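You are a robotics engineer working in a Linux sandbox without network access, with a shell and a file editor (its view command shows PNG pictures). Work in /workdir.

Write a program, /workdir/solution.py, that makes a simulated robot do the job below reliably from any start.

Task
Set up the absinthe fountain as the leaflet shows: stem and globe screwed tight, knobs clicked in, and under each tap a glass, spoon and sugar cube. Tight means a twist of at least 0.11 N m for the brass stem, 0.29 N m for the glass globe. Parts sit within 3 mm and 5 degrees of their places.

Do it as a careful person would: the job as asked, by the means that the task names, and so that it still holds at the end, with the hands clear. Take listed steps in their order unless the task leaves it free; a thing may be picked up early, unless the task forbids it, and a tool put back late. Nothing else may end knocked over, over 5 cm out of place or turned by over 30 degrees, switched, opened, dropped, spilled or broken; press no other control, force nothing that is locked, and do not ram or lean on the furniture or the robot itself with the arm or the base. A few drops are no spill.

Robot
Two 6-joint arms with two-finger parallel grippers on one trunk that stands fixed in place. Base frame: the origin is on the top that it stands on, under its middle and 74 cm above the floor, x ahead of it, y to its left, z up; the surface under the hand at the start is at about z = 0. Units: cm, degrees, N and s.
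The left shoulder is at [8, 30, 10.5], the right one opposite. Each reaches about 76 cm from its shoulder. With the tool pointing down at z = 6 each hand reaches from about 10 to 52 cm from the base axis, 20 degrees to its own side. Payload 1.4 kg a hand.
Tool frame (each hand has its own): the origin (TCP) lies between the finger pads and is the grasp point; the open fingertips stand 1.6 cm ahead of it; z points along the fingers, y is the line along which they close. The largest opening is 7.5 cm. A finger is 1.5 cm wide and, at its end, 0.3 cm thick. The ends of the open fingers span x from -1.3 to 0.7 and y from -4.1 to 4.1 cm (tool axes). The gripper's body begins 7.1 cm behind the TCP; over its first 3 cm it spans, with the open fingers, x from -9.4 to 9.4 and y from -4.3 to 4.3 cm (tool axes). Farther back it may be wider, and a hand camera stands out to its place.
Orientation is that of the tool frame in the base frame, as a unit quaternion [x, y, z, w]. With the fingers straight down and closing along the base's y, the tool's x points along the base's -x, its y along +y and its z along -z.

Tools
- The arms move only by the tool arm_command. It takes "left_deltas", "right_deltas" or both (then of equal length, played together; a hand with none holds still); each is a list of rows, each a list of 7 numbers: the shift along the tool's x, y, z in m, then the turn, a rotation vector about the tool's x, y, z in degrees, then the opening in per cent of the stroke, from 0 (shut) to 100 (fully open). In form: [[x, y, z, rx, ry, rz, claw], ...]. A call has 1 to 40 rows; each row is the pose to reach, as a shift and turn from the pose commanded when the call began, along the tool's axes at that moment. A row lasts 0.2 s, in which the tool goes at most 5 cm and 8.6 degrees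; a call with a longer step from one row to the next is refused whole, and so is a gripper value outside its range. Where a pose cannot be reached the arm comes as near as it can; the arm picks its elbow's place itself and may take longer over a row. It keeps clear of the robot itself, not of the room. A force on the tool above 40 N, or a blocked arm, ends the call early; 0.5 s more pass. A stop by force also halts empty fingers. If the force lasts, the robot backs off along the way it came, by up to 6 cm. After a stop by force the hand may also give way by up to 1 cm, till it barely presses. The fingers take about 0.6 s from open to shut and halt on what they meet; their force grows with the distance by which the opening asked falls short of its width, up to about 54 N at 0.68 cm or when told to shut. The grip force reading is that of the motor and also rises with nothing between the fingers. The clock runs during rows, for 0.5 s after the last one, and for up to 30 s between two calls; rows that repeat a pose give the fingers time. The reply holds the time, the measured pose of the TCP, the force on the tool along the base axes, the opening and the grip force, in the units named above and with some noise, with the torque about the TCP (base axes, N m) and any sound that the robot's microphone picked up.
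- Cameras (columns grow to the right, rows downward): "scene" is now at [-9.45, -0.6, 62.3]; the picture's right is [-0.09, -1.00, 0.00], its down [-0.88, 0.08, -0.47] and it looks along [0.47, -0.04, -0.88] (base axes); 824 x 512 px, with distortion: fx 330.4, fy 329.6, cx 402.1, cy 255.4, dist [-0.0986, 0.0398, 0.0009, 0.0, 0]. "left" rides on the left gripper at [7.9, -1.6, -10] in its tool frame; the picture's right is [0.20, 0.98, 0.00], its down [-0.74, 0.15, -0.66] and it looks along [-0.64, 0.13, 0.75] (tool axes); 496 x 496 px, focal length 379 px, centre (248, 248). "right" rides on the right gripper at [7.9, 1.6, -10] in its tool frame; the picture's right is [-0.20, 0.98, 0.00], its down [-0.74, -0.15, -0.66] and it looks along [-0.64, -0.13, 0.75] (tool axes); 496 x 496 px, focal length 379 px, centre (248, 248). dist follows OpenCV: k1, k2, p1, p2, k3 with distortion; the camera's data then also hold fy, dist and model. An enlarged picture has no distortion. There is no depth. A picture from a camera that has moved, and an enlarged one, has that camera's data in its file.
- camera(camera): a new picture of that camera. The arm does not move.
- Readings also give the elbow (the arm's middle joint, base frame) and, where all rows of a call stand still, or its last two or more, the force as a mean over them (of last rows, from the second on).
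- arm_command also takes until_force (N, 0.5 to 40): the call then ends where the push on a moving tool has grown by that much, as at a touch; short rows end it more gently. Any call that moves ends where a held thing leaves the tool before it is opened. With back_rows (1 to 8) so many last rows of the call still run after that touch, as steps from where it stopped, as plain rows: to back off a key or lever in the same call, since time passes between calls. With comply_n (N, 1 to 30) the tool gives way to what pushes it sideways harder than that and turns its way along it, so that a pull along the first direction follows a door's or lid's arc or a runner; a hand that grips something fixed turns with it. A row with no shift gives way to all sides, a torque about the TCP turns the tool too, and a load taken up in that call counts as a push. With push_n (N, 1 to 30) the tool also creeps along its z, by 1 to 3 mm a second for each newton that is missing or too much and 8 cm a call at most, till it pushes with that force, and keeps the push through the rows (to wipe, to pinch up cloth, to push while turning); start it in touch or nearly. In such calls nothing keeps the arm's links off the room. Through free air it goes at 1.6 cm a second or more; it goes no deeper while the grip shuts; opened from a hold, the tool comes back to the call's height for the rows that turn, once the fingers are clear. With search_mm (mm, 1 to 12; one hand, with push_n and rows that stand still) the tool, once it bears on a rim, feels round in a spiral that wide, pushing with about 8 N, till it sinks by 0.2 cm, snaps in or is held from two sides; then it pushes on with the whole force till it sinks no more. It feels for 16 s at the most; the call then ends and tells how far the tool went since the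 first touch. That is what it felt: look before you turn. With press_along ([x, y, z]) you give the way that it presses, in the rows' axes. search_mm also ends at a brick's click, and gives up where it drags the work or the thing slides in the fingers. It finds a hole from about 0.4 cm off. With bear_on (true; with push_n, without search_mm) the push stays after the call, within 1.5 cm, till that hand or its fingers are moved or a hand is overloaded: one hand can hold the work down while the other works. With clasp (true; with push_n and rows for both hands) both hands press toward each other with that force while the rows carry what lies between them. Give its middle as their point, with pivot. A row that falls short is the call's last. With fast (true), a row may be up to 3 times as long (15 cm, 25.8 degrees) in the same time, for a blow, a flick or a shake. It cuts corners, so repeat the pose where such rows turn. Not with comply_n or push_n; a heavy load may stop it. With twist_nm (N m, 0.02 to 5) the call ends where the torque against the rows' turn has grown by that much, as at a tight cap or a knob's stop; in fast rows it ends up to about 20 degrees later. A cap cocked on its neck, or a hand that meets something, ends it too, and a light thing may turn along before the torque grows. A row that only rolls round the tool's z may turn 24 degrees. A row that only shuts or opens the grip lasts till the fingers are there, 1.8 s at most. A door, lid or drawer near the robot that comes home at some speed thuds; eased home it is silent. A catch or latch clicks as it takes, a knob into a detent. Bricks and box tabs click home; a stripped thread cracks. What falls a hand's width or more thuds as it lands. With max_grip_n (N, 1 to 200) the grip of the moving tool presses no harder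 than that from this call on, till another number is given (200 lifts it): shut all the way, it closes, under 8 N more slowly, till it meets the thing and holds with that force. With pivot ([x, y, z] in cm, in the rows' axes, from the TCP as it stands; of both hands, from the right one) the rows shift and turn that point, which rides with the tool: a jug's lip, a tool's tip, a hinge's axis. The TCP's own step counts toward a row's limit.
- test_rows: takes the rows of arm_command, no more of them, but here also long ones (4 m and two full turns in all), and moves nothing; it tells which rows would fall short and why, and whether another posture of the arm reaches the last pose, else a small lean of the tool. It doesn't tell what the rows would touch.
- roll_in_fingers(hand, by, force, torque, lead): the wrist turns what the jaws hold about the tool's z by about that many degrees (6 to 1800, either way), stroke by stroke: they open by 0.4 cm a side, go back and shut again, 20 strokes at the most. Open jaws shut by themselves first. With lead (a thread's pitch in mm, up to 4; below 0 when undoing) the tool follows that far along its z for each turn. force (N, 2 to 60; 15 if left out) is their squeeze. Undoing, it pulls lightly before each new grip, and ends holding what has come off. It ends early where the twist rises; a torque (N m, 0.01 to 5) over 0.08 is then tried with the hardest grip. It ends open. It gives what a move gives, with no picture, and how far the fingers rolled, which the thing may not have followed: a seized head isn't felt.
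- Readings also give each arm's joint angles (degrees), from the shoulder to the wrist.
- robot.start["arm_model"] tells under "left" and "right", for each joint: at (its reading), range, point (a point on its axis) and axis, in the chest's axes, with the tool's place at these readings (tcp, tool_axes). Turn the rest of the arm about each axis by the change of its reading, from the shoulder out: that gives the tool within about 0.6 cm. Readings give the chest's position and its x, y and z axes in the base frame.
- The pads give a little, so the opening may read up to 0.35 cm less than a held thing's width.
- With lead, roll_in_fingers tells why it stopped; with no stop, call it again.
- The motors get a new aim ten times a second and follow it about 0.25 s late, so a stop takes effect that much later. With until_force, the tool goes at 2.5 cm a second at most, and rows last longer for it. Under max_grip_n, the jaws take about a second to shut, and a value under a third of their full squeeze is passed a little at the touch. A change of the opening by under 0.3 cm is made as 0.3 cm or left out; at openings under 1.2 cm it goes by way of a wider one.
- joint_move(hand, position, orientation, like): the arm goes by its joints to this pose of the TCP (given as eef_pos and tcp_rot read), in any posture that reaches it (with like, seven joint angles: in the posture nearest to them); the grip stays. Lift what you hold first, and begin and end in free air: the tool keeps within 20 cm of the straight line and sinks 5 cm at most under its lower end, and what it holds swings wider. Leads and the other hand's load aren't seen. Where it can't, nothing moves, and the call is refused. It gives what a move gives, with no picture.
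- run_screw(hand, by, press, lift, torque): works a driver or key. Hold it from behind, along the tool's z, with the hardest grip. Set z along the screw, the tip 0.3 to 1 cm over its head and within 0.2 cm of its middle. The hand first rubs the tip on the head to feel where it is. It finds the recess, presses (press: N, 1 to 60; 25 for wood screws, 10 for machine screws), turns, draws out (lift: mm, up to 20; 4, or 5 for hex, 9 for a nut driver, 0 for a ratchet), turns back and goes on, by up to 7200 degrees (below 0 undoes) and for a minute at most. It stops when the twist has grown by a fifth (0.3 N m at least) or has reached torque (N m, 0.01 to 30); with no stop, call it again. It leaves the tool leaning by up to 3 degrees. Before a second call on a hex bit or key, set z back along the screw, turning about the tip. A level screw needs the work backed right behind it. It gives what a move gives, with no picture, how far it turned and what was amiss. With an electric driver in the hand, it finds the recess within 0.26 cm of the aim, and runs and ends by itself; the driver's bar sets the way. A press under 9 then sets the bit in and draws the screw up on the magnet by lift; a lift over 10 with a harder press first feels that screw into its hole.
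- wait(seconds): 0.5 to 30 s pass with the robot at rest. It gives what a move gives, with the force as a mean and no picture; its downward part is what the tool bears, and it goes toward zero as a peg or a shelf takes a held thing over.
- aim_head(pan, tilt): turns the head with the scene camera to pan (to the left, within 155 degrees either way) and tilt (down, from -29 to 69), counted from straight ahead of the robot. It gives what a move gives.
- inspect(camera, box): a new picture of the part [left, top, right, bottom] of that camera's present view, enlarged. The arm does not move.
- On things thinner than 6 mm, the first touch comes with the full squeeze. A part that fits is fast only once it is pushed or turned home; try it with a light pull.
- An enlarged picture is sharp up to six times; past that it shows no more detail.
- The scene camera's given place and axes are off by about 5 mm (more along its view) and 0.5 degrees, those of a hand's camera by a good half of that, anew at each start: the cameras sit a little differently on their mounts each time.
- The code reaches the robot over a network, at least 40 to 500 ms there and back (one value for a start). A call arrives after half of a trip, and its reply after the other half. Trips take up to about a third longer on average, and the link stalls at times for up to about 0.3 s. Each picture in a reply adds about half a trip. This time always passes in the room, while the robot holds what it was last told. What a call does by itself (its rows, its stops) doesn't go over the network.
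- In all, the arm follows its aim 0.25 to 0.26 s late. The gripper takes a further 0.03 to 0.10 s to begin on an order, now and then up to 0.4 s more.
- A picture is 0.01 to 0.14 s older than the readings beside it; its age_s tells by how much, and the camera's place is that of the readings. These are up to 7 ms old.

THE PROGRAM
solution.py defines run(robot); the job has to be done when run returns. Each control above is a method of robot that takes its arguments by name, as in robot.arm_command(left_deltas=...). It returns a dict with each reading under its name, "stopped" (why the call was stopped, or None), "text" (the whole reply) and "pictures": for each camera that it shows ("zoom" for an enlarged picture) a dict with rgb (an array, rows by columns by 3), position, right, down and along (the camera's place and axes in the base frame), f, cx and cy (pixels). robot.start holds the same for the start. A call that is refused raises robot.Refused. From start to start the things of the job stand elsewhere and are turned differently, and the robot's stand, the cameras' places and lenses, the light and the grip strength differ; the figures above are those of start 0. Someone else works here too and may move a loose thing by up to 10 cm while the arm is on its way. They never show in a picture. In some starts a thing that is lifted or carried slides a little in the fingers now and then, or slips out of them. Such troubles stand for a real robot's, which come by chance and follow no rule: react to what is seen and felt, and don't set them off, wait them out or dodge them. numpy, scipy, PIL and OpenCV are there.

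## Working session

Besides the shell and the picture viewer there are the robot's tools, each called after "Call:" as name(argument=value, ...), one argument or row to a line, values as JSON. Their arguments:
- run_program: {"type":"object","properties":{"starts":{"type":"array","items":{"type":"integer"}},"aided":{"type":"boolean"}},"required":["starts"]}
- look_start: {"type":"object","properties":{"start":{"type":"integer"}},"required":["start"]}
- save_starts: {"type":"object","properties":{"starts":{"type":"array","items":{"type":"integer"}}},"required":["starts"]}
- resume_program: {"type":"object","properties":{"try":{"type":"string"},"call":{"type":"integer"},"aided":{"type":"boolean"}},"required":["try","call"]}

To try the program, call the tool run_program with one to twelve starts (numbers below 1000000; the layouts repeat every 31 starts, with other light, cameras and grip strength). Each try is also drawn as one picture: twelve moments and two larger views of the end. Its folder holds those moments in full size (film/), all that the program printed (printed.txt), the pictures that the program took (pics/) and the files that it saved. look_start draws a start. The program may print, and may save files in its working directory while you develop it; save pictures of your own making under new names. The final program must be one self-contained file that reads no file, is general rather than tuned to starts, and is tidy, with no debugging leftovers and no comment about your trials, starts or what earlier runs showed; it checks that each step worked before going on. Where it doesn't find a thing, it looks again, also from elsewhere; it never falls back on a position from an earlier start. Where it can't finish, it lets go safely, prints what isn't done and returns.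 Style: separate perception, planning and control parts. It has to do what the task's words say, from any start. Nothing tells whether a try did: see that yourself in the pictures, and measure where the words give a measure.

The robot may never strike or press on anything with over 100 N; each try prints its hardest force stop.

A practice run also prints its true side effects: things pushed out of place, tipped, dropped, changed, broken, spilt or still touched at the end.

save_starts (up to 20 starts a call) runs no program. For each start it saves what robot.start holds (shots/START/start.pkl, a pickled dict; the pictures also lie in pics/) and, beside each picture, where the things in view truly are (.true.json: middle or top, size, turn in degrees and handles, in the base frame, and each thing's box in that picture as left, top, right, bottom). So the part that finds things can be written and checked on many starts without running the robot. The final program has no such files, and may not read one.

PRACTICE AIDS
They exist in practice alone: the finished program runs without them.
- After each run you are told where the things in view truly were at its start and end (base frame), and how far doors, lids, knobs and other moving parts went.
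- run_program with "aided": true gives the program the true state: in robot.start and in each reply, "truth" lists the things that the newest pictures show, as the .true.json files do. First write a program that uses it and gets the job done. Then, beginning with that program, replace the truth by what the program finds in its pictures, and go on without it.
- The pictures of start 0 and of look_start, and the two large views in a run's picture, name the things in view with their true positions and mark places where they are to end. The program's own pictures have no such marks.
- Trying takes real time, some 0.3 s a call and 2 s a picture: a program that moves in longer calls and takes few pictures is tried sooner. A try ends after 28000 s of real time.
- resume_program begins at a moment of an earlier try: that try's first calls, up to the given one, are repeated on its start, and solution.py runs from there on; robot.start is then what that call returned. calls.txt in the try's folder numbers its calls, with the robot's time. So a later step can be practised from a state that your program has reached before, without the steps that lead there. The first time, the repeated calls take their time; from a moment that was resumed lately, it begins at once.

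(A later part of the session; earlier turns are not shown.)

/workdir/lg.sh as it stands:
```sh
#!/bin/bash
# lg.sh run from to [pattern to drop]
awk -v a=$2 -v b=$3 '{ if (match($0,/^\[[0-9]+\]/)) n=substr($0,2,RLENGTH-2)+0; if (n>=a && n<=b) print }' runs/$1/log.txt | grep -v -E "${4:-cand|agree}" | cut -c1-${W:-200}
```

View /workdir/t.png

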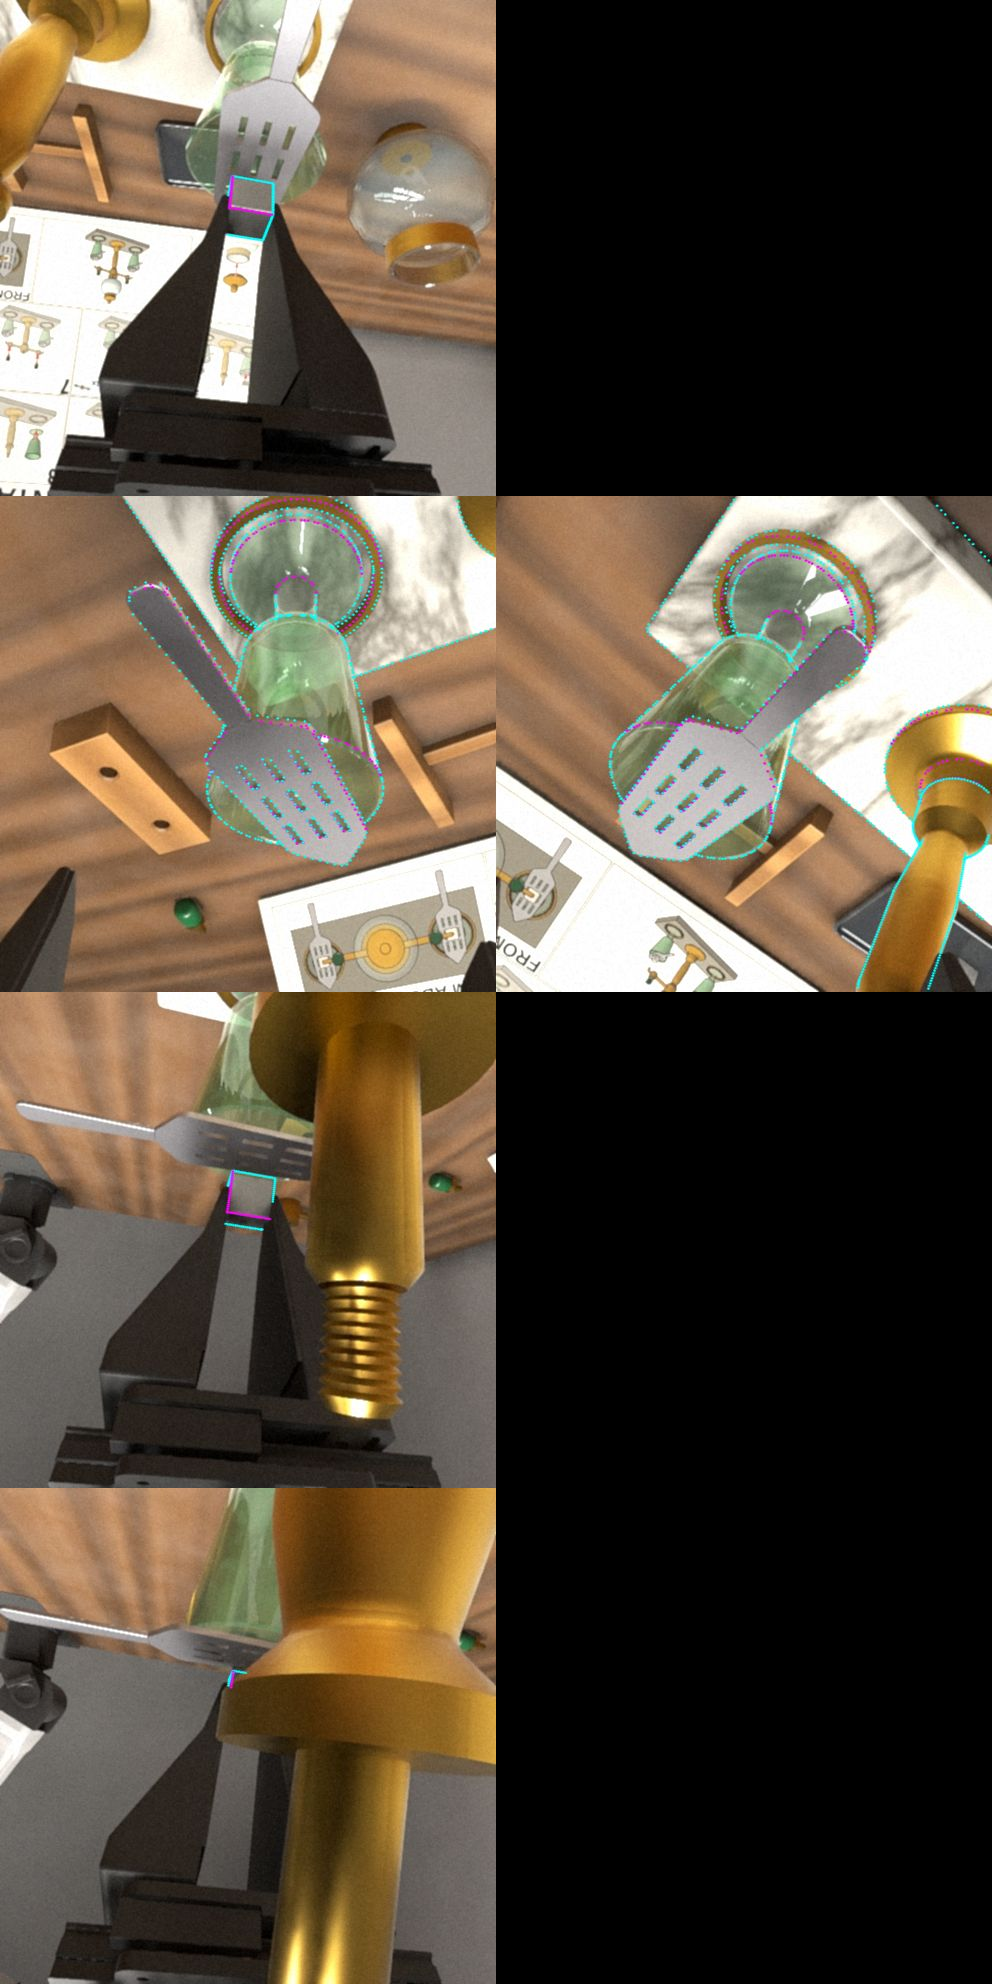

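```bash
cd /workdir; sed -n '/^def alike/,$p' src/35_search.py; sed -n '/^class Trace/,$p' src/30_vision.py | sed -n '16,200p'
```

```text
def alike(kind, pose, other, distance, angle):
    apart, turned = misfit(kind, pose, other)
    return apart < distance and turned < angle


def likeness(view, maps, thing, others):
    """How well a view shows a thing: by its colours, and by edges all round it with the right tint inside."""
    trace, eye = Trace(view, thing, others), view.frame.world[:3, 3]
    if not trace.usable or trace.visible < 0.4:
        return 0.0
    trace.find_edges(4 * trace.noise + 2)
    points, step = trace.points(), 0.6 * grain(thing.kind)
    pixels, across = view.project(points)[0], max(1.5, step * trace.scale) * trace.normals
    beside = points + step * trace.normals @ view.frame.world[:3, :2].T
    bare = trace.rim & ~hidden_by([thing], beside + 30 * unit(beside - eye), eye)
    tinted = tint_at(maps, trace.tints, pixels - across) * (1 - 0.7 * tint_at(maps, trace.tints, pixels + 1.6 * across))
    scores = trace.misses(1.2 * trace.noise)[1] * (0.25 + 0.75 * tinted)
    sides = np.argsort(np.arctan2(*(pixels - pixels.mean(0))[bare].T))
    if len(sides) < 10:
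        return 0.0
    worst = min(scores[bare][side].mean() for side in np.array_split(sides, 5))
    edges = scores[bare].mean() * (0.7 + 0.3 * min(1, 2.5 * worst)) * min(1, 0.5 + 0.7 * trace.visible)
    return (edges + contrasts(view, maps, thing.kind, thing.pose, np.zeros((1, 3)))[0]) / 2


def turn_over(views, thing, others):
    """Tries each way in which a round thing can rest at about its spot, and keeps the one best borne out."""
    spot, options = thing.middle, [(agreement(views, thing, others)[0], thing.pose)]
    for attitude in RESTS[thing.kind]:
        for pose in rot_z(range(0, 360 if lean(attitude) > 1 else 1, 40)) @ attitude:
            stand(thing, shift(*(spot - apply(pose, thing.shape.bounds.mean(0)))[:2], 0) @ pose, 1, 15)
            Fit([(view, thing) for view in views], others, 0.25)
            options.append((agreement(views, thing, others)[0], thing.pose))
    stand(thing, max(options, key=lambda option: option[0])[1], 0.1, 1)
        rows = rows[~hidden_by(blockers, apply(T, rows[:, :3]), eye)]
        self.visible = in_view / whole * len(rows) / bare
        length = in_view * thing.shape.spacing * len(rows) / probed
        self.usable = len(rows) >= 12 and length > 4.5   # a shorter scrap would fit any edge
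        rows = rows[np.linspace(0, len(rows) - 1, min(len(rows), limit)).astype(int)]
        self.local, self.rim = rows[:, :3], rows[:, 10] > 0
        self.tints = np.where(self.rim, rows[:, 9], 0).astype(int)
        rates = view.pixel_rates(self.points())
        tangent = unit(np.einsum("nij,nj->ni", rates, rows[:, 3:6] @ T[:3, :3].T))
        outward = np.einsum("nij,nj->ni", rates, rows[:, 6:9] @ T[:3, :3].T)
        self.normals = tangent[:, ::-1] * [1, -1]
        self.normals *= np.where((self.normals * outward).sum(1) < 0, -1, 1)[:, None]
        self.scale = view.f / max(norm(self.points().mean(0) - eye), 1) if len(rows) else 1
        self.noise = math.hypot(0.55, 0.018 * self.scale)
        self.support = 0.0

    def __len__(self):
        return len(self.local)

    def points(self):
        return apply(self.thing.pose, self.local)

    def find_edges(self, reach):
        """Notes the four best edges along each normal, within so many pixels."""
        step = max(1.0, reach / 24)
        offsets = np.arange(-math.ceil(reach / step) - 3, math.ceil(reach / step) + 4) * step
        self.anchors = self.view.project(self.points())[0]
        line = self.anchors[:, None] + offsets[:, None] * self.normals[:, None]
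        image = self.view.blurred(0.7 if step < 1.5 else 1.5)
        side = (self.normals[:, ::-1] * [1, -1])[:, None] * step
        colours = sum(self.view.sample(image, line + k * side) for k in (-2.5, -1, 1, 2.5)) / 4
        change = (colours[:, :-2] - colours[:, 2:]) / (cv2.blur(colours, (9, 1))[:, 1:-1] + 20)
        light = change.mean(2, keepdims=True)
        strength = np.sqrt((0.55 * light[..., 0]) ** 2 + ((change - light) ** 2).sum(2))
        tinted = (change * TINT_TABLE[self.tints][:, None]).sum(2)
        strength = strength + 0.8 * np.maximum(tinted, 0)
        a, b, c = strength[:, :-2], strength[:, 1:-1], strength[:, 2:]
        fitting = np.clip(0.45 + 1.6 * tinted[:, 1:-1] / (b + 1e-6), 0.15, 1)
        quality = ((b > a) & (b >= c)) * b * b / (b * b + 0.06 ** 2) * fitting
        quality *= self.view.inside(line[:, 2:-2], 1) * np.sqrt(b / (b.max(1, keepdims=True) + 1e-6))
        where = offsets[2:-2] + step * 0.5 * (a - c) / np.minimum(a - 2 * b + c, -1e-6)
        best = np.argsort(-quality, axis=1)[:, :4]
        self.offsets = np.take_along_axis(where, best, 1)
        self.quality = np.take_along_axis(quality, best, 1)

    def misses(self, width):
        """Distance from each outline point to its edge, and the trust in that edge."""
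        moved = ((self.view.project(self.points())[0] - self.anchors) * self.normals).sum(1)
        miss = self.offsets - moved[:, None]
        likely = self.quality * np.exp(-0.5 * (miss / width) ** 2)
        total = likely.sum(1)
        return (likely * miss).sum(1) / (total + 1e-9), total / (total + 0.12)


class Fit:
    """Moves the free frames of views and things until the outlines lie on the pictures' edges.

    The pairs of view and thing are taken in turn, each searched for only as far as the earlier
    ones leave it uncertain. A pair whose outline the picture does not bear out is left out.
    """

    def __init__(self, pairs, others=(), least_support=0.45):
        self.others = list({id(t): t for t in list(others) + [t for _, t in pairs]}.values())
        frames = [f for view, thing in pairs for f in view.frame.chain() + thing.frame.chain()]
        self.frames = list({id(f): f for f in frames}.values())
        self.prior = np.zeros((6 * len(self.frames),) * 2)
        for i, frame in enumerate(self.frames):
            self.prior[6 * i:6 * i + 6, 6 * i:6 * i + 6] = np.linalg.inv(frame.covariance)
        self.covariance = np.linalg.inv(self.prior)
        self.traces = []
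        self.random = np.random.default_rng(0)
        for view, thing in pairs:
            self._take_up(view, thing, least_support)
        self.traces = [Trace(t.view, t.thing, self.others) for t in self.traces]
        self.traces = [t for t in self.traces if t.usable]
        for trace in self.traces:
            trace.find_edges(4 * trace.noise + 2)
        self._settle(self.traces, (1.6, 1.3, 1.1, 1.1))
        for i, frame in enumerate(self.frames):
            frame.posterior = self.covariance[6 * i:6 * i + 6, 6 * i:6 * i + 6]

    def support(self, thing, view=None):
        """The best share of a thing's outline that a picture bore out."""
        return max([t.support for t in self.traces if t.thing is thing and view in (None, t.view)],
                   default=0.0)

    def _rates(self, trace):
        """How the outline's pixels change with each free frame."""
        points = trace.points()
        pixel = trace.view.pixel_rates(points)
        rates = np.zeros((len(points), 2, 6 * len(self.frames)))
        for sign, owner in ((1, trace.thing.frame), (-1, trace.view.frame)):
            for frame in owner.chain():
                T, i = frame.world, 6 * self.frames.index(frame)
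                rates[:, :, i:i + 3] += sign * pixel @ T[:3, :3]
                rates[:, :, i + 3:i + 6] += sign * np.cross((points - T[:3, 3])[:, None], pixel) @ T[:3, :3]
        return rates

    def _move(self, step):
        for i, frame in enumerate(self.frames):
            frame.pose = frame.pose @ from_twist(step[6 * i:6 * i + 6])

    def _search(self, trace):
        """Tries many poses within the present uncertainty and moves to the best one."""
        pick = np.linspace(0, len(trace) - 1, min(len(trace), 110)).astype(int)
        root = np.linalg.cholesky(self.covariance + 1e-12 * np.eye(len(self.covariance)))
        rates = self._rates(trace)[pick] @ root / math.sqrt(len(pick))
        _, sizes, ways = np.linalg.svd(rates.reshape(-1, len(root)), full_matrices=False)
        used = sizes > 0.8
        if not used.any() or sizes[0] < 1.5 * trace.noise:
            return
        sizes, ways = sizes[used], ways[used]
        moves = (rates @ ways.T * math.sqrt(len(pick))).reshape(-1, len(sizes)).T
        pixels = trace.view.project(trace.points()[pick])[0]
        best, width = np.zeros((1, len(sizes))), np.full(len(sizes), 1.25)
        sigmas = [s for s in (12, 6, 3, 1.5) if s < max(sizes[0] / 2, 2)]
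        for sigma in sigmas + sigmas[-1:]:
            count = 1500 if len(best) == 1 and sizes[0] > 6 else 600
            trials = best[np.arange(count) % len(best)]
            trials[len(best):] += width * self.random.normal(size=trials[len(best):].shape)
            spots = pixels + (trials @ moves).reshape(count, -1, 2)
            score = trace.view.edge_strength(spots, trace.normals[pick], trace.tints[pick], sigma)
            score = score.mean(1) - 0.006 * (trials * trials).sum(1)
            best, width = trials[np.argsort(-score)[:12]], np.minimum(0.8 * sigma / sizes, 0.6)
        self._move(root @ ways.T @ best[0])

    def _settle(self, traces, widths):
        """Least-squares steps with edges trusted within these multiples of their noise."""
        for width in widths:
            matrix = self.prior.copy()
            drift = [to_twist(inverse(f.expected) @ f.pose) for f in self.frames]
            pull = -self.prior @ np.concatenate(drift or [[]])
            for trace in traces:
                miss, trust = trace.misses(trace.noise * (width if trace is traces[-1] else min(width, 2)))
                trace.support = float(trust[trace.rim].mean()) if trace.rim.any() else 0.0
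                rates = (self._rates(trace) * trace.normals[:, :, None]).sum(1)
                weight = trust * min(1, 40 / len(trace)) / trace.noise ** 2
                # Light and blur may swell or shrink a silhouette, so its size counts for little.
                swell = weight * trace.rim / math.sqrt(weight @ trace.rim + (0.8 * trace.noise) ** -2)
                weighted = weight * rates.T - np.outer(swell @ rates, swell)
                matrix += weighted @ rates
                pull += weighted @ miss
            self.covariance = np.linalg.inv(matrix)
            self._move(self.covariance @ pull)

    def _take_up(self, view, thing, least_support):
        before, covariance = [f.pose for f in self.frames], self.covariance
        trace = Trace(view, thing, self.others)
        if trace.usable:
            self._search(trace)
        for widths in ((5, 3.5, 2.5, 2), (2.5, 1.8, 1.4, 1.2, 1.2)):
            trace = Trace(view, thing, self.others)
            if not trace.usable:
                break
            trace.find_edges(2.5 * widths[0] * trace.noise)
            self._settle(self.traces + [trace], widths)
        if trace.usable and trace.support >= least_support:
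            self.traces.append(trace)
        else:
            self.covariance = covariance
            for frame, pose in zip(self.frames, before):
                frame.pose = pose


def agreement(views, thing, others):
    """The share of a thing's visible outline that the views bear out, and how much of it is visible."""
    borne = seen = 0.0
    for view in views:
        trace = Trace(view, thing, others)
        if trace.usable and trace.rim.any():
            trace.find_edges(4 * trace.noise + 2)
            borne += trace.visible * trace.misses(1.2 * trace.noise)[1][trace.rim].mean()
            seen += trace.visible
    return borne / max(seen, 1e-6), seen


def revise(views, thing, others, spread):
    """Tries whether a thing has strayed by about this spread, or by three times as much.

    The farther off a pose is, the better the views must bear it out. Returns the agreement in the end.
    """
    frame = thing.frame
    start, kept = frame.pose, (frame.pose, frame.covariance)
    borne, seen = agreement(views, thing, others)
    merit = borne
```

```bash
cd /workdir; sed -n '/^def revise/,$p' src/30_vision.py; ls runs/058_start55/smp | grep -E "^04[345]" | tr '\n' ' '; cat exp/rv2.py | head -50; du -sh runs; df -h . | tail -1
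```

```text
def revise(views, thing, others, spread):
    """Tries whether a thing has strayed by about this spread, or by three times as much.

    The farther off a pose is, the better the views must bear it out. Returns the agreement in the end.
    """
    frame = thing.frame
    start, kept = frame.pose, (frame.pose, frame.covariance)
    borne, seen = agreement(views, thing, others)
    merit = borne
    for factor, good_enough in ((1, 0.85), (3, 0.55)):
        if borne < good_enough:
            frame.reset(start)
            for scale in (factor, 0.5):
                frame.reset(spread=spread * scale ** 2)
                Fit([(view, thing) for view in views], others)
            better, shown = agreement(views, thing, others)
            move = to_twist(inverse(start) @ frame.pose)
            doubt = 0.04 + 0.04 * math.sqrt(move @ np.linalg.solve(spread, move))
            if better - doubt > merit and better > 0.48 and shown > 0.8 * seen:
                merit, borne, seen, kept = better - doubt, better, shown, (frame.pose, frame.posterior)
    frame.reset(*kept)
    return borne, seen
0436_16_cube.pkl 0440_16_cube.pkl 0445_16_cube.pkl 0454_04_glass.pkl 0454_05_glass.pkl 0454_06_stem.pkl 0454_09_spoon.pkl 0454_10_spoon.pkl 0454_11_cube.pkl 0454_16_cube.pkl import pickle,numpy as np,collections,itertools
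R=sum((pickle.load(open(f'data/rv{i}.pkl','rb')) for i in (0,1)),[])
def tot(a): s=sum(x[1] for x in a); return sum(x[0]*x[1] for x in a)/max(s,1e-6),s
def decide(r,floor,g1,g2,second):
    e,(b,s)=r['st'][0][0],tot(r['st'][0][1])
    for i,good,g in ((1,.85,g1),(3,.55,g2)):
        if b<good:
            e2,a=r['st'][i+second]; b2,s2=tot(a)
            if b2>max(b+g,floor) and s2>.8*s: e,b,s=e2,b2,s2
    return e,b
print(len(R))
for floor,(g1,g2),second in itertools.product((.62,.5,.4),((.1,.15),(.06,.1),(.03,.06)),(0,1)):
    c=collections.Counter()
    for r in R:
        e,b=decide(r,floor,g1,g2,second); c[r['kind']]+=e>.2; c['k%s'%r['k']]+=e>.2
    print(floor,g1,second,sum(v for k,v in c.items() if k[:2] in('k0','k1','k2')),dict(sorted(c.items())))
print('none',sum(r['st'][0][0]>.2 for r in R),'oracle',sum(min(s[0] for s in r['st'])>.2 for r in R),collections.Counter(r['kind'] for r in R))
for kind in sorted({r['kind'] for r in R}):
    d=np.array([decide(r,.4,.06,.1,1) for r in R if r['kind']==kind]); print(kind,'good',np.percentile(d[d[:,0]<.2,1],[1,10,50]).round(2),'bad',np.sort(d[d[:,0]>.25,1]).round(2))
15G	runs
/dev/vda        252G   17G   65G  21% /
```

```bash
cd /workdir; W=200 ./lg.sh 058_start55 588 661 'cand|agree|park|REVIEW|stem \[|glass \[|revise|fit' | awk 'NF>1' | head -50;  W=200 ./lg.sh 058_start55 812 925 'cand|agree|park|REVIEW|stem \[|revise|fit' | awk 'NF>1' | head -70
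```

```text
[588]   -> True [0.17 0.32] [ 0.04 -0.05  0.03]0.0t0
        spoon [0.15 0.04 0.05]1.9 TRUE [0.14 0.09 0.03]2.0t0
        spoon [ 0.15 -0.08  0.02]0.3 TRUE [ 0.04 -0.05  0.03]0.0t0
        cube [0.11 0.01 0.  ]2.6 TRUE [0.1  0.07 0.03]0.0t0
        cube! [0.08 0.14 0.  ]1.0 TRUE [0.   0.13 0.03]0.0t0
[588] == PLACE cube cpu 237
[589] take cube[31.2 31.6 13.2] left tilt 12 at [0.  0.2 2.1] 0.60 
[589] reach cube[31.2 31.6 13.2] left tilt 12 at [0.  0.2 2.1] 
[595]    width 1.56
[598] set_down left goal[31.4 31.6 12.4]  0.10
[598] line_up left goal[31.4 31.6 12.4] 0.70  0.08
[607] lower left goal[31.4 31.6 12.4] 0.10
[609] let_go left 
        spoon [0.15 0.01 0.05]1.8 TRUE [0.14 0.09 0.03]2.0t0
        spoon [ 0.16 -0.08  0.03]0.3 TRUE [ 0.04 -0.05  0.03]0.0t0
        cube [ 0.14 -0.08  0.  ]1.0 TRUE [0.1  0.07 0.03]0.0t0
        cube [ 0.16 -0.06  0.  ]2.7 TRUE [0.   0.03 0.03]0.0t0
[613] == PLACE crossarm cpu 250
[614] take crossarm[ 42.4 -21.4   1.5] left tilt 43 at [ 0.4 -0.6  3.3]
[614] reach crossarm[ 42.4 -21.4   1.5] left tilt 43 at [ 0.4 -0.6  3.3] 
[626]    width 3.31
[627]       OFF [-0.42  0.65 -1.48] dq [-0.  -0.4  3.  -0.5 -0.4  0. ] crossarm
[631] carry left goal[31.5 21.8 16.3]
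[633] line_up left goal[31.5 21.8 16.3] 4.50 
[641] lower left goal[31.6 21.8 16.3] 3.30
[645] feel_in left goal[31.6 21.8 16.3] 3.00 0.15
[651]       ease F [0.5, -2.2, -2.7] M [0.07, -0.08, 0.01] tcp [31.16 21.69 19.96] yaw 121.4
[651] let_go left
[655] examine spoon
[655] close_views spoon[29.3 12.1 12.3] 
[661]   -> True [0.21 2.3 ] [0.14 0.09 0.03]2.0t0
        spoon [ 0.12 -0.03  0.06]2.3 TRUE [0.14 0.09 0.03]2.0t0
        spoon [ 0.13 -0.08  0.03]0.5 TRUE [ 0.04 -0.05  0.03]0.0t0
        cube [ 0.06 -0.05  0.  ]0.3 TRUE [0.1  0.07 0.03]0.0t0
        cube [ 0.14 -0.02  0.  ]3.0 TRUE [0.   0.03 0.03]0.0t0
        crossarm [0.04 0.03 0.08]0.8 TRUE [ 0.    0.1  -0.05]0.0t0
[661] == PLACE knob cpu 267
        glass [-0.02 -0.09 -0.  ]0.3 TRUE [-0.    0.07 -0.05]t0
        glass [ 0.08 -0.05 -0.02]0.3 TRUE [ 0.   -0.07 -0.05]t0
        spoon [ 0.17 -0.    0.07]1.8 TRUE [0.14 0.09 0.03]2.0t0
        spoon [ 0.15 -0.07  0.03]0.5 TRUE [ 0.04 -0.05  0.03]0.0t0
        cube [ 0.12 -0.04  0.01]0.2 TRUE [0.1  0.07 0.03]0.0t0
        cube [ 0.15 -0.01 -0.  ]1.9 TRUE [0.   0.03 0.03]0.0t0
        crossarm [0.08 0.02 0.14]0.4 TRUE [ 0.   -0.   -0.05]0.0t0
        knob [ 0.08 -0.02  0.19]0.0 TRUE [-0.    0.03 -0.05]t0
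        knob [0.08 0.05 0.17]0.0 TRUE [ 0.   -0.03 -0.05]t0
[812] == PLACE globe cpu 341
[813] take globe[38.1 44.6  5.6] left tilt 50 at [-0.4  0.  10.8]
[813] reach globe[38.1 44.6  5.6] left tilt 50 at [-0.4  0.  10.8] 
[821]    width 5.2
[822]       OFF [-0.87 -0.33 -1.42] dq [ 0.2  0.9  0.5  2.2 -0.1 -0.1] globe
[825] carry left goal[31.6 21.8 19.5]
[826]       OFF [-0.92  0.09 -0.57] dq [-3.3 -2.   2.   0.2 -4.8  0.2] globe
[826] line_up left goal[31.6 21.8 19.5] 1.15 
[835] feel_in left goal[31.5 21.8 19.6] 0.75 0.25
[838]       ease F [-1.5, 2.0, -4.6] M [-0.16, -0.07, -0.05] tcp [31.21 22.09 30.65] yaw 62.8
[838] let_go left
[840] screw globe[31.5 21.8 25. ] 0.50 
[841] reach globe[31.5 21.8 25. ] right tilt 80 at [-0.3 -0.1 10.6] 
[849]    width 5.08
[853]    width 5.04
[857]    width 5.03
[861]    width 5.03
[865]    width 5.02
[869]    width 5.03
[873]    width 5.02
[877]    width 5.02
[881]    width 5.03
[885]    width 5.02
[889]    width 5.03
[893]    width 5.02
[897]    width 5.02
[898] stopped: stopped in row 3 (right hand): the torque grew by the amount asked; the commanded pose is now the measured one
[901]    width 5.15
[901] tighten globe[31.5 21.9 25.4] right tilt 80 at [-0.3 -0.1 10.6]  0.50
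[902]       ease F [1.5, 1.9, 5.8] M [-0.01, -0.08, 0.12] tcp [31.85 21.66 30.22] yaw -160.1
[903]       ease F [-4.7, -3.2, 0.3] M [0.19, -0.13, 0.15] tcp [31.88 21.68 30.22] yaw -160.4
[904]       ease F [4.7, 5.1, 7.9] M [0.07, -0.1, 0.18] tcp [31.88 21.67 30.25] yaw -161.0
[905]       ease F [0.5, 1.3, 6.4] M [0.04, -0.09, 0.16] tcp [31.92 21.68 30.17] yaw -162.0
[906]       ease F [0.7, 1.8, 5.7] M [0.03, -0.06, 0.19] tcp [31.93 21.68 30.18] yaw -163.1
[907]       ease F [-1.0, -0.2, 5.2] M [0.19, -0.36, 0.17] tcp [31.94 21.72 30.17] yaw -163.8
[908]       ease F [-0.6, 0.9, 6.9] M [0.02, -0.09, 0.19] tcp [31.96 21.7  30.18] yaw -165.1
[909]       ease F [-0.5, 0.0, 5.9] M [0.15, -0.28, 0.19] tcp [31.97 21.72 30.19] yaw -166.2
[910]       ease F [-1.0, 1.5, 7.0] M [0.04, -0.16, 0.21] tcp [31.99 21.7  30.19] yaw -167.8
[911]       ease F [-2.0, 0.0, 6.5] M [0.09, -0.18, 0.24] tcp [32.01 21.71 30.18] yaw -169.8
[912]       ease F [-0.6, 1.4, 6.8] M [0.02, -0.16, 0.23] tcp [32.01 21.68 30.19] yaw -171.8
[913]       ease F [-1.5, 1.4, 5.6] M [0.06, -0.17, 0.28] tcp [32.02 21.67 30.2 ] yaw -174.2
[914]       ease F [-0.4, 1.5, 6.3] M [0.01, -0.16, 0.27] tcp [32.05 21.71 30.2 ] yaw -176.7
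[915]       ease F [-2.1, 0.4, 6.1] M [0.13, -0.22, 0.26] tcp [32.1  21.82 30.19] yaw -179.6
[916]       ease F [-3.3, 2.1, 6.5] M [0.14, -0.17, 0.28] tcp [32.08 21.74 30.17] yaw 177.0
[917]       ease F [-1.6, 1.0, 5.7] M [0.13, -0.11, 0.42] tcp [32.06 21.69 30.19] yaw 173.8
[918]       ease F [-1.3, 2.8, 7.6] M [0.03, -0.1, 0.47] tcp [32.04 21.65 30.21] yaw 170.6
[919] stopped: stopped in row 5 (right hand): the arm was blocked; the commanded pose is now the measured one
[919]   ^ at fill>screw>tighten>ease>_rows>rows
[919] SETBACK the right arm met something
[919] let_go right
[922] examine spoon
[922] close_views spoon[29.2 12.2 12.3] 
```

```bash
cd /workdir && wc -l src/*.py && ls runs | tail -12 && df -h . | tail -1
```

```text
    18 src/00_head.py
    99 src/10_geometry.py
   405 src/20_shapes.py
   386 src/30_vision.py
   174 src/35_search.py
   170 src/40_arm.py
   155 src/45_room.py
   315 src/47_grasps.py
   136 src/48_places.py
   214 src/50_rig.py
   184 src/52_scout.py
   393 src/55_hands.py
   343 src/60_job.py
    87 src/kin0.py
  3079 total
055_start20
056_start22
056_start23
056_start24
056_start25
056_start26
056_start48
057_start25
058_start23
058_start25
058_start26
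058_start55
/dev/vda        252G   17G   65G  21% /
```

```bash
cd /workdir && cat src/55_hands.py
```

```text
# ------------------------------------------------------------------------------------------------
# Control: looking, taking, carrying and letting go
# ------------------------------------------------------------------------------------------------

FINGER_PLAY = 0.09   # both fingers together may stand this far to one side


def slip(arm, down, across, turn):
    """Covariance of the held thing's pose if it may have slid between the pads, down and across, and turned."""
    up, skew = arm.present()[2, :3], turn * (0.04 if arm.grip.flat else 0.3)
    pads = inverse(arm.held.frame.pose) @ rot_y(math.degrees(math.atan2(up[0], up[2])))
    return scatter((across, FINGER_PLAY, down, skew, turn, skew), pads)


def far_apart(postures, count):
    """Some of the postures: a middling one, then each as far from those before as can be."""
    chosen = []
    for _ in range(min(count, len(postures))):
        apart = [norm(postures - q) for q in chosen] or [-norm(postures - postures.mean(0))]
        chosen.append(postures[np.min(apart, 0).argmax()])
    return chosen


class Hands:
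    """Moves things about, steered by the cameras."""

    def __init__(self, rig, planner, scout):
        self.rig, self.planner, self.scout = rig, planner, scout
        self.things, self.base = scout.things, scout.base
        self.calibrated, self.vouched = set(), set()   # arms; things that were found again in the same place

    # Looking

    def views(self, arm, points):
        """New views of some points: the head's, enlarged round them, and the hand's."""
        rig = self.rig
        rig.face(points.mean(0))
        views = [rig.head_view(rig.head_frame(), points), rig.hand_view(arm)]
        return [view for view in views if view]

    def look(self, arm, wanted, views):
        """Fits the wanted things, and with them the hand's true pose, to the views."""
        arm.loosen()
        arm.lens.reset(spread=(0.02, 0.05))
        fit = Fit([(view, thing) for view in views for thing in wanted], self.things)
        arm.learn()
        arm.lens.reset(arm.lens.expected)
        for frame in fit.frames:
            if any(thing.frame.rides_on(frame) for thing in wanted) and frame is not arm.frame:
                frame.reset(spread=frame.posterior + 0.002 * frame.covariance)
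        return fit

    def calibrate(self, arm):
        """Finds the hand camera's place from the fingers, and the arm's errors from views of a landmark."""
        landmark, q = self.planner.landmark(arm)
        if landmark.frame.parent is None and landmark is not self.base:
            stand(landmark, landmark.pose, 0.3, 3)
        fingers, misses = [], 0
        for posture in far_apart(q, 5):
            self.travel(arm, posture, opening=OPENING)
            arm.lens.reset(arm.lens.pose, (0.3, 0.25))
            view = self.rig.hand_view(arm)
            view.blockers = [arm.palm]
            if Fit([(view, arm.fingers())]).traces:
                fingers.append(to_twist(inverse(arm.mount) @ arm.lens.pose))
            arm.lens.reset(arm.mount @ from_twist(np.median(fingers or [np.zeros(6)], 0)))
            view.blockers += [arm.fingers()] + self.rig.other(arm).body()
            fit = self.look(arm, [landmark], [view] if landmark is self.base else self.views(arm, landmark.corners()))
            misses += not fit.traces
            if misses == 2:
                raise Lost(landmark)
        self.calibrated.add(arm)

    def look_in_hand(self, arm, guides=(), points=None):
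        """Finds how the held thing sits in the fingers, among the things that guide it."""
        thing, frame = arm.held, arm.held.frame
        if arm.width < arm.grip.width / 2:
            raise Lost(thing)
        views = self.views(arm, thing.corners() if points is None else points)
        settling, sliding = slip(arm, 0.08, 0.04, 1.2), slip(arm, 0.3, 0.15, 5)
        frame.reset(arm.seat[0], arm.seat[1] + settling)
        if Fit([(views[-1], thing)], self.things).support(thing) < 0.55 or gap(frame.pose, arm.seat[0])[0] > 0.3:
            fitted = frame.pose
            revise(views[-1:], thing, self.things, sliding)
            if frame.pose is not fitted or gap(frame.pose, arm.seat[0])[0] > 0.3:
                arm.seat = frame.pose, sliding / 2
        frame.reset(arm.seat[0], arm.seat[1] + settling)
        self.look(arm, [*guides, thing], views)
        for guide in guides:
            self.confirm(guide, views, 0.4 if guide is self.base else 0.25)
        fitted = frame.pose
        borne, seen = revise(views, thing, self.things, sliding)
        if frame.pose is not fitted or not guides:
            arm.seat = frame.pose, frame.covariance
        if borne < 0.3 and seen > 1:
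            raise Setback(f"the {thing.kind} is not seen in the hand")

    def measure(self, thing):
        """Measures a thing on the table from two sides. Returns how well the hand's views bear it out."""
        arm, postures = self.planner.vantage(thing.middle, thing)
        self.bring_out(arm)
        stand(thing, thing.pose, 2, 8)
        by_head, by_hand = [], []
        for posture in far_apart(postures[:15], 2):
            self.travel(arm, posture, opening=OPENING)
            *by_head, view = self.views(arm, thing.corners())
            self.look(arm, [thing], by_head + [view])
            by_hand.append(view.detach())
        if thing.kind == "globe":
            turn_over(by_hand + by_head, thing, self.things)
        revise(by_hand + by_head, thing, self.things, askew(thing))
        borne, seen = agreement(by_hand, thing, self.things)
        return borne if seen > 0.3 else 1

    def close_views(self, thing, guides):
        """Enlarged views of a part on the fountain from two sides, by a hand's camera."""
        arm, postures = self.planner.vantage(thing.middle, thing)
        self.bring_out(arm)
        views = []
        for posture in far_apart(postures, 2):
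            self.travel(arm, posture, opening=OPENING)
            self.look(arm, guides, [self.rig.hand_view(arm)])
            views += [view.detach() for view in [self.rig.hand_view(arm, thing.corners(), 4)] if view]
        return views

    def confirm(self, thing, views, least=0.4):
        """Makes sure that views which take in a thing show it where it is thought to be."""
        borne, seen = agreement(views, thing, self.things)
        if seen > 0.25 and borne < least:
            raise Lost(thing)

    # Moving

    def travel(self, arm, goal, level=False, opening=None, pace=1.0):
        """Goes to a posture by a clear way; `level` keeps the held thing upright where it can."""
        load = upright = None
        widths = np.linspace(arm.width, arm.width if opening is None else opening, 3)
        if arm.held:
            load = apply(arm.held.frame.pose, arm.held.shape.skin)
            upright = arm.held.frame.pose[:3, 2] if level else None
        search = functools.partial(self.planner.space(arm, arm.held, False).path, arm.q, goal, widths, load)
        legs = search(upright) or (search() if level else None)
        if legs is None:
            arm.snags.append(goal)
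            raise Setback(f"the {arm.name} arm has no clear way")
        self.rig.follow(arm, legs, pace, 3, opening)

    def park(self, arm):
        if norm(arm.q - PARKED) > 8:
            self.travel(arm, PARKED)

    def bring_out(self, arm):
        """Makes an arm ready to work."""
        self.park(self.rig.other(arm))
        if arm not in self.calibrated:
            self.calibrate(arm)

    def rise(self, arm, height):
        """Lifts the hand straight up by this much, or as far as that leads into the clear."""
        q = arm.solve(shift(0, 0, np.arange(0, height + 0.1, 0.5)) @ arm.present())
        load = arm.held and apply(arm.held.frame.pose, arm.held.shape.skin)
        gaps = self.planner.space(arm, arm.held, False).clearance(q, arm.width, load)
        free = np.append(gaps >= min(gaps[0] - 0.3, 1), False).argmin()
        if free > 1 and arm.room(q[1]) > 0:
            self.rig.follow(arm, [q[:free]], 0.3)

    def reach(self, thing, hold, guides=()):
        """Brings the open fingers round a thing."""
        arm, grip, grasp = hold
        self.travel(arm, arm.solve(thing.pose @ grasp @ shift(0, 0, -grip.back)), opening=grip.opening)
        arm.grip = grip
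        views = self.views(arm, thing.corners())
        if guides:
            self.look(arm, [*guides, thing], views)
            self.confirm(self.base, views)
            self.confirm(thing, views, 0.3)
        else:
            stand(thing, thing.pose, 0.4, 5)
            if self.look(arm, [thing], views).support(thing) < 0.55 and thing not in self.vouched:
                raise Lost(thing)
            self.vouched.discard(thing)
        self.rig.glide(arm, thing.pose @ grasp @ shift(0, 0, -grip.back / 2))
        arm.engaged = True
        self.rig.glide(arm, thing.pose @ grasp, 0.25, 0.1)
        if grip.press:
            self.rig.glide(arm, thing.pose @ grasp @ shift(0, 0, grip.press), 0.15)

    def shut_on(self, thing, hold):
        arm, grip, _ = hold
        self.rig.grip(arm, 0, grip.force)
        if not -0.6 < arm.width - grip.width < 0.42:
            raise Lost(thing)

    def take(self, thing, hold, lift=LIFT + 0.4, guides=()):
        """Takes a thing and lifts it."""
        arm = hold.arm
        self.reach(thing, hold, guides)
        self.shut_on(thing, hold)
        arm.held, arm.source = thing, thing.pose
        skew = 0 if hold.grip.flat else 1
        miss = to_twist(inverse(arm.present()) @ thing.pose @ hold.grasp) * [1, 0, 1, skew, 1, skew]
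        thing.frame.parent = arm.frame
        thing.frame.reset(from_twist(miss) @ inverse(hold.grasp))
        arm.seat = thing.frame.pose, slip(arm, 0.13, 0.13, 3)
        self.rig.glide(arm, shift(0, 0, lift) @ arm.present(), within=0.4)
        self.look_in_hand(arm)

    def carry(self, arm, goal):
        """Carries the held thing to above the handiest of a goal's poses, and returns that one."""
        thing = arm.held
        grasp = inverse(thing.frame.pose)
        costs = self.planner.goal_costs(self.planner.space(arm, thing), arm.grip, goal, grasp[None], True)[0]
        if np.isinf(costs).all():
            raise Setback(f"the {thing.kind} cannot be put in place as it is held")
        goal = goal.only(costs.argmin())
        level = thing.kind in ("glass", "globe") and lean(thing.pose) < 20
        self.travel(arm, arm.solve(shift(0, 0, goal.lift) @ goal.pose @ grasp), level, pace=0.7)
        return goal

    def line_up(self, arm, goal, height, guides, within=0.08):
        """Brings the held thing to this height straight above its goal, as the cameras show it."""
        thing = arm.held
        for attempt in range(8):
            points = np.vstack([thing.corners(), apply(goal.pose, thing.shape.corners)])
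            self.look_in_hand(arm, guides, points)
            aim = shift(0, 0, height) @ goal.pose
            miss = norm((thing.position - aim[:3, 3]) * [1, 1, 0.3])
            if miss < within * (1 + attempt / 5) and gap(thing.pose, aim)[1] < 1.2 + attempt / 8:
                return
            self.rig.glide(arm, aim @ inverse(thing.frame.pose), 0.25, 0.06)
        raise Setback(f"the {thing.kind} could not be lined up")

    def lower(self, arm, goal, height):
        self.rig.glide(arm, shift(0, 0, height) @ goal.pose @ inverse(arm.held.frame.pose), 0.15, 0.08)

    def height_over(self, arm, goal):
        return arm.held.position[2] - goal.pose[2, 3]

    def feel_in(self, arm, goal, rim, enough):
        """Lowers the held thing into a close fit, circling under a light push wherever it catches."""
        seat = goal.pose @ inverse(arm.held.frame.pose)
        self.rig.glide(arm, shift(0, 0, rim - 0.15) @ seat, 0.15)
        angles, radius, lead = np.linspace(0, 4 * np.pi, 17)[1:], 0.1, 0
        while radius < 0.6:
            before = self.height_over(arm, goal)
            if before < enough:
                return self.rig.relax(arm)
            radii = radius * np.minimum(np.minimum(angles, angles[-1] - angles) / 2, 1)
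            heights = np.maximum(before - lead * angles / angles[-1], 0)
            postures = arm.solve(shift(radii * np.cos(angles), radii * np.sin(angles), heights) @ seat)
            self.rig.rows(arm, arm.pressing(postures, arm.held.position, 2), touching=True)
            sunk = before - self.height_over(arm, goal)
            radius, lead = (0.06, min(2 * sunk, 0.6)) if sunk > 0.07 else (radius + 0.12, 0)
            if sunk > 0.07 and before - sunk < rim - 0.25:
                seat = shift(0, 0, sunk - before) @ arm.present()
        raise Setback(f"the {arm.held.kind} did not go in")

    def let_go(self, arm, pose=None):
        """Opens the fingers and draws the hand back. What it held is taken to rest at `pose`."""
        if arm.held:
            stand(arm.held, arm.held.pose if pose is None else pose, 0.25, 4)
        opening = min(OPENING, max(arm.grip.opening, arm.width + 0.8 * (arm.opening == 0)))
        self.rig.rows(arm, [self.rig.aim(arm)] * 3, np.linspace(arm.width, opening, 4)[1:])
        arm.held = None
        q = arm.solve(arm.present() @ shift(0, 0, -np.linspace(0, arm.grip.back + 0.3, 10)))
        self.rig.follow(arm, [q[:max(2, np.append(arm.room(q) > -1, False).argmin())]], 0.3)
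        arm.engaged = False

    def abandon(self, arm):
        """Lowers the held thing onto whatever is under it, and lets go."""
        q = arm.solve(shift(0, 0, -np.arange(0, 40, 0.3)) @ arm.present())
        load = apply(arm.held.frame.pose, arm.held.shape.skin)
        free = np.append(self.planner.space(arm, arm.held, False).clearance(q, arm.width, load) > 0.1, False).argmin()
        if free > 1:
            self.rig.follow(arm, [q[:free]], 0.3)
        self.let_go(arm)

    def set_down(self, arm, goal, guides=(), height=0.03):
        """Lowers the held thing onto its goal and lets go."""
        self.line_up(arm, goal, 0.7, guides, 0.08 if guides else 0.4)
        self.lower(arm, goal, height)
        self.let_go(arm, goal.pose)

    def bring(self, thing, goal):
        """Carries a thing to above its goal, setting it down and taking it anew where that is needed."""
        for _ in range(12):
            arm = next((arm for arm in self.rig.arms if arm.held is thing), None)
            if arm is None:
                self.scout.keep_watch()
            route = self.planner.route(thing, goal) or self.planner.imagine(caution=-1).route(thing, goal)
            if route is None:
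                break
            if arm:
                where = self.carry(arm, route.first_stop)
                if route.first_stop is goal:
                    return arm, where
                self.set_down(arm, where)
                arm.mishaps.append(arm.q)
            else:
                ready = route.hold.arm in self.calibrated
                self.bring_out(route.hold.arm)
                if ready:
                    self.take(thing, route.hold)
        raise Setback(f"no way was found to bring the {thing.kind} to its place")

    def hold_on(self, things):
        """The handiest hold on one of some things that stay about where they are, its arm made ready."""
        options = [(*self.planner.hold(thing, GRIPS[thing.kind][0]), thing) for thing in things]
        _, hold, thing = min(options, key=lambda option: option[0])
        if hold is None:
            raise Setback(f"the {thing.kind} cannot be reached")
        self.bring_out(hold.arm)
        return thing, hold

    def swing(self, crossarm, knobs, guides):
        """Takes the crossarm by a knob and swings it in line with the base."""
        knob, hold = self.hold_on(knobs)
        arm, base = hold.arm, self.base
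        crossarm.frame.reset(spread=FREEDOM["crossarm"])
        self.reach(knob, hold, guides)
        self.rig.grip(arm, 0, 15)
        for _ in range(5):
            crossarm.frame.reset(spread=scatter((0.02, 0.02, 0.02, 0.1, 0.1, 1)))
            self.look(arm, guides, self.views(arm, crossarm.corners()))
            back = rot_z(-heading(crossarm.frame.pose[:3, 0]))
            if gap(back, np.eye(4))[1] < 0.4:
                break
            self.rig.glide(arm, base.pose @ back @ inverse(base.pose) @ arm.present(), 0.15, 0.05)
            crossarm.frame.reset(back @ crossarm.frame.pose, FREEDOM["crossarm"])
        self.let_go(arm)
        return arm

    def click(self, knob, guides):
        """Pushes a knob home, harder and harder till it snaps."""
        hold = self.planner.push(knob)
        if hold is None:
            raise Setback("the knob cannot be pushed")
        rig, arm, hover = self.rig, hold.arm, HOVER * (hold.grip is PUSH)
        self.bring_out(arm)
        self.reach(knob, hold, guides)
        touch = shift(0, 0, -hover) @ knob.pose @ hold.grasp
        if hover:
            rig.glide(arm, touch, 0.15)
        else:
            self.shut_on(knob, hold)
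        q, snaps = arm.solve(touch), rig.snaps
        for force in range(8, 37, 4):
            if rig.snaps == snaps:
                rig.ease(arm, arm.pressing(q, knob.position, force))
        rig.ease(arm, q)
        if hover:
            rig.glide(arm, shift(0, 0, 2 * hover) @ touch, 0.15)
        self.let_go(arm)
        return arm

    def screw(self, thing, torque, guides):
        """Turns a part down its thread stroke by stroke, till it holds against this torque."""
        hold, span = self.planner.stroke(thing)
        if hold is None:
            raise Setback(f"the {thing.kind} cannot be turned")
        rig, arm = self.rig, hold.arm
        self.bring_out(arm)
        self.reach(thing, hold, guides)
        stroke = arm.solve(thing.pose @ rot_z(-np.linspace(0, span, span // 5 + 1)) @ hold.grasp)
        seated = False
        for _ in range(5 * 360 // span):
            self.shut_on(thing, hold)
            if not seated:
                seated = rig.rows(arm, list(stroke[1:]), touching=True, twist_nm=0.08)["stopped"]
            elif self.tighten(thing, hold, span, torque):
                self.let_go(arm)
                return arm
            else:
                seated = False
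            back = stroke[norm(stroke - arm.q).argmin()::-1]
            rig.grip(arm, hold.grip.opening)
            rig.rows(arm, [*back, back[-1], back[-1]], touching=True)
        raise Setback(f"the {thing.kind} did not come tight")

    def tighten(self, thing, hold, span, torque):
        """Twists a gripped part harder and harder, without pushing it aside, till the wrist reads this torque."""
        arm, _, grasp = hold
        axis, readings = apply(thing.pose, grasp[2, 3] * UP), [0]
        for twist in np.arange(0.3, 3.5, 0.1):
            angle = -heading((inverse(thing.pose) @ arm.present() @ inverse(grasp))[:3, 0])
            q = arm.solve(thing.pose @ rot_z(-angle) @ grasp)
            if angle > span or min(readings[-2:]) >= torque:
                break
            readings.append(self.rig.ease(arm, arm.pressing(q, axis, 5, twist))[arm.name + "_torque"][2])
        self.rig.ease(arm, arm.pressing(q, axis, 0, 0.2))
        return min(readings[-2:]) >= torque
```

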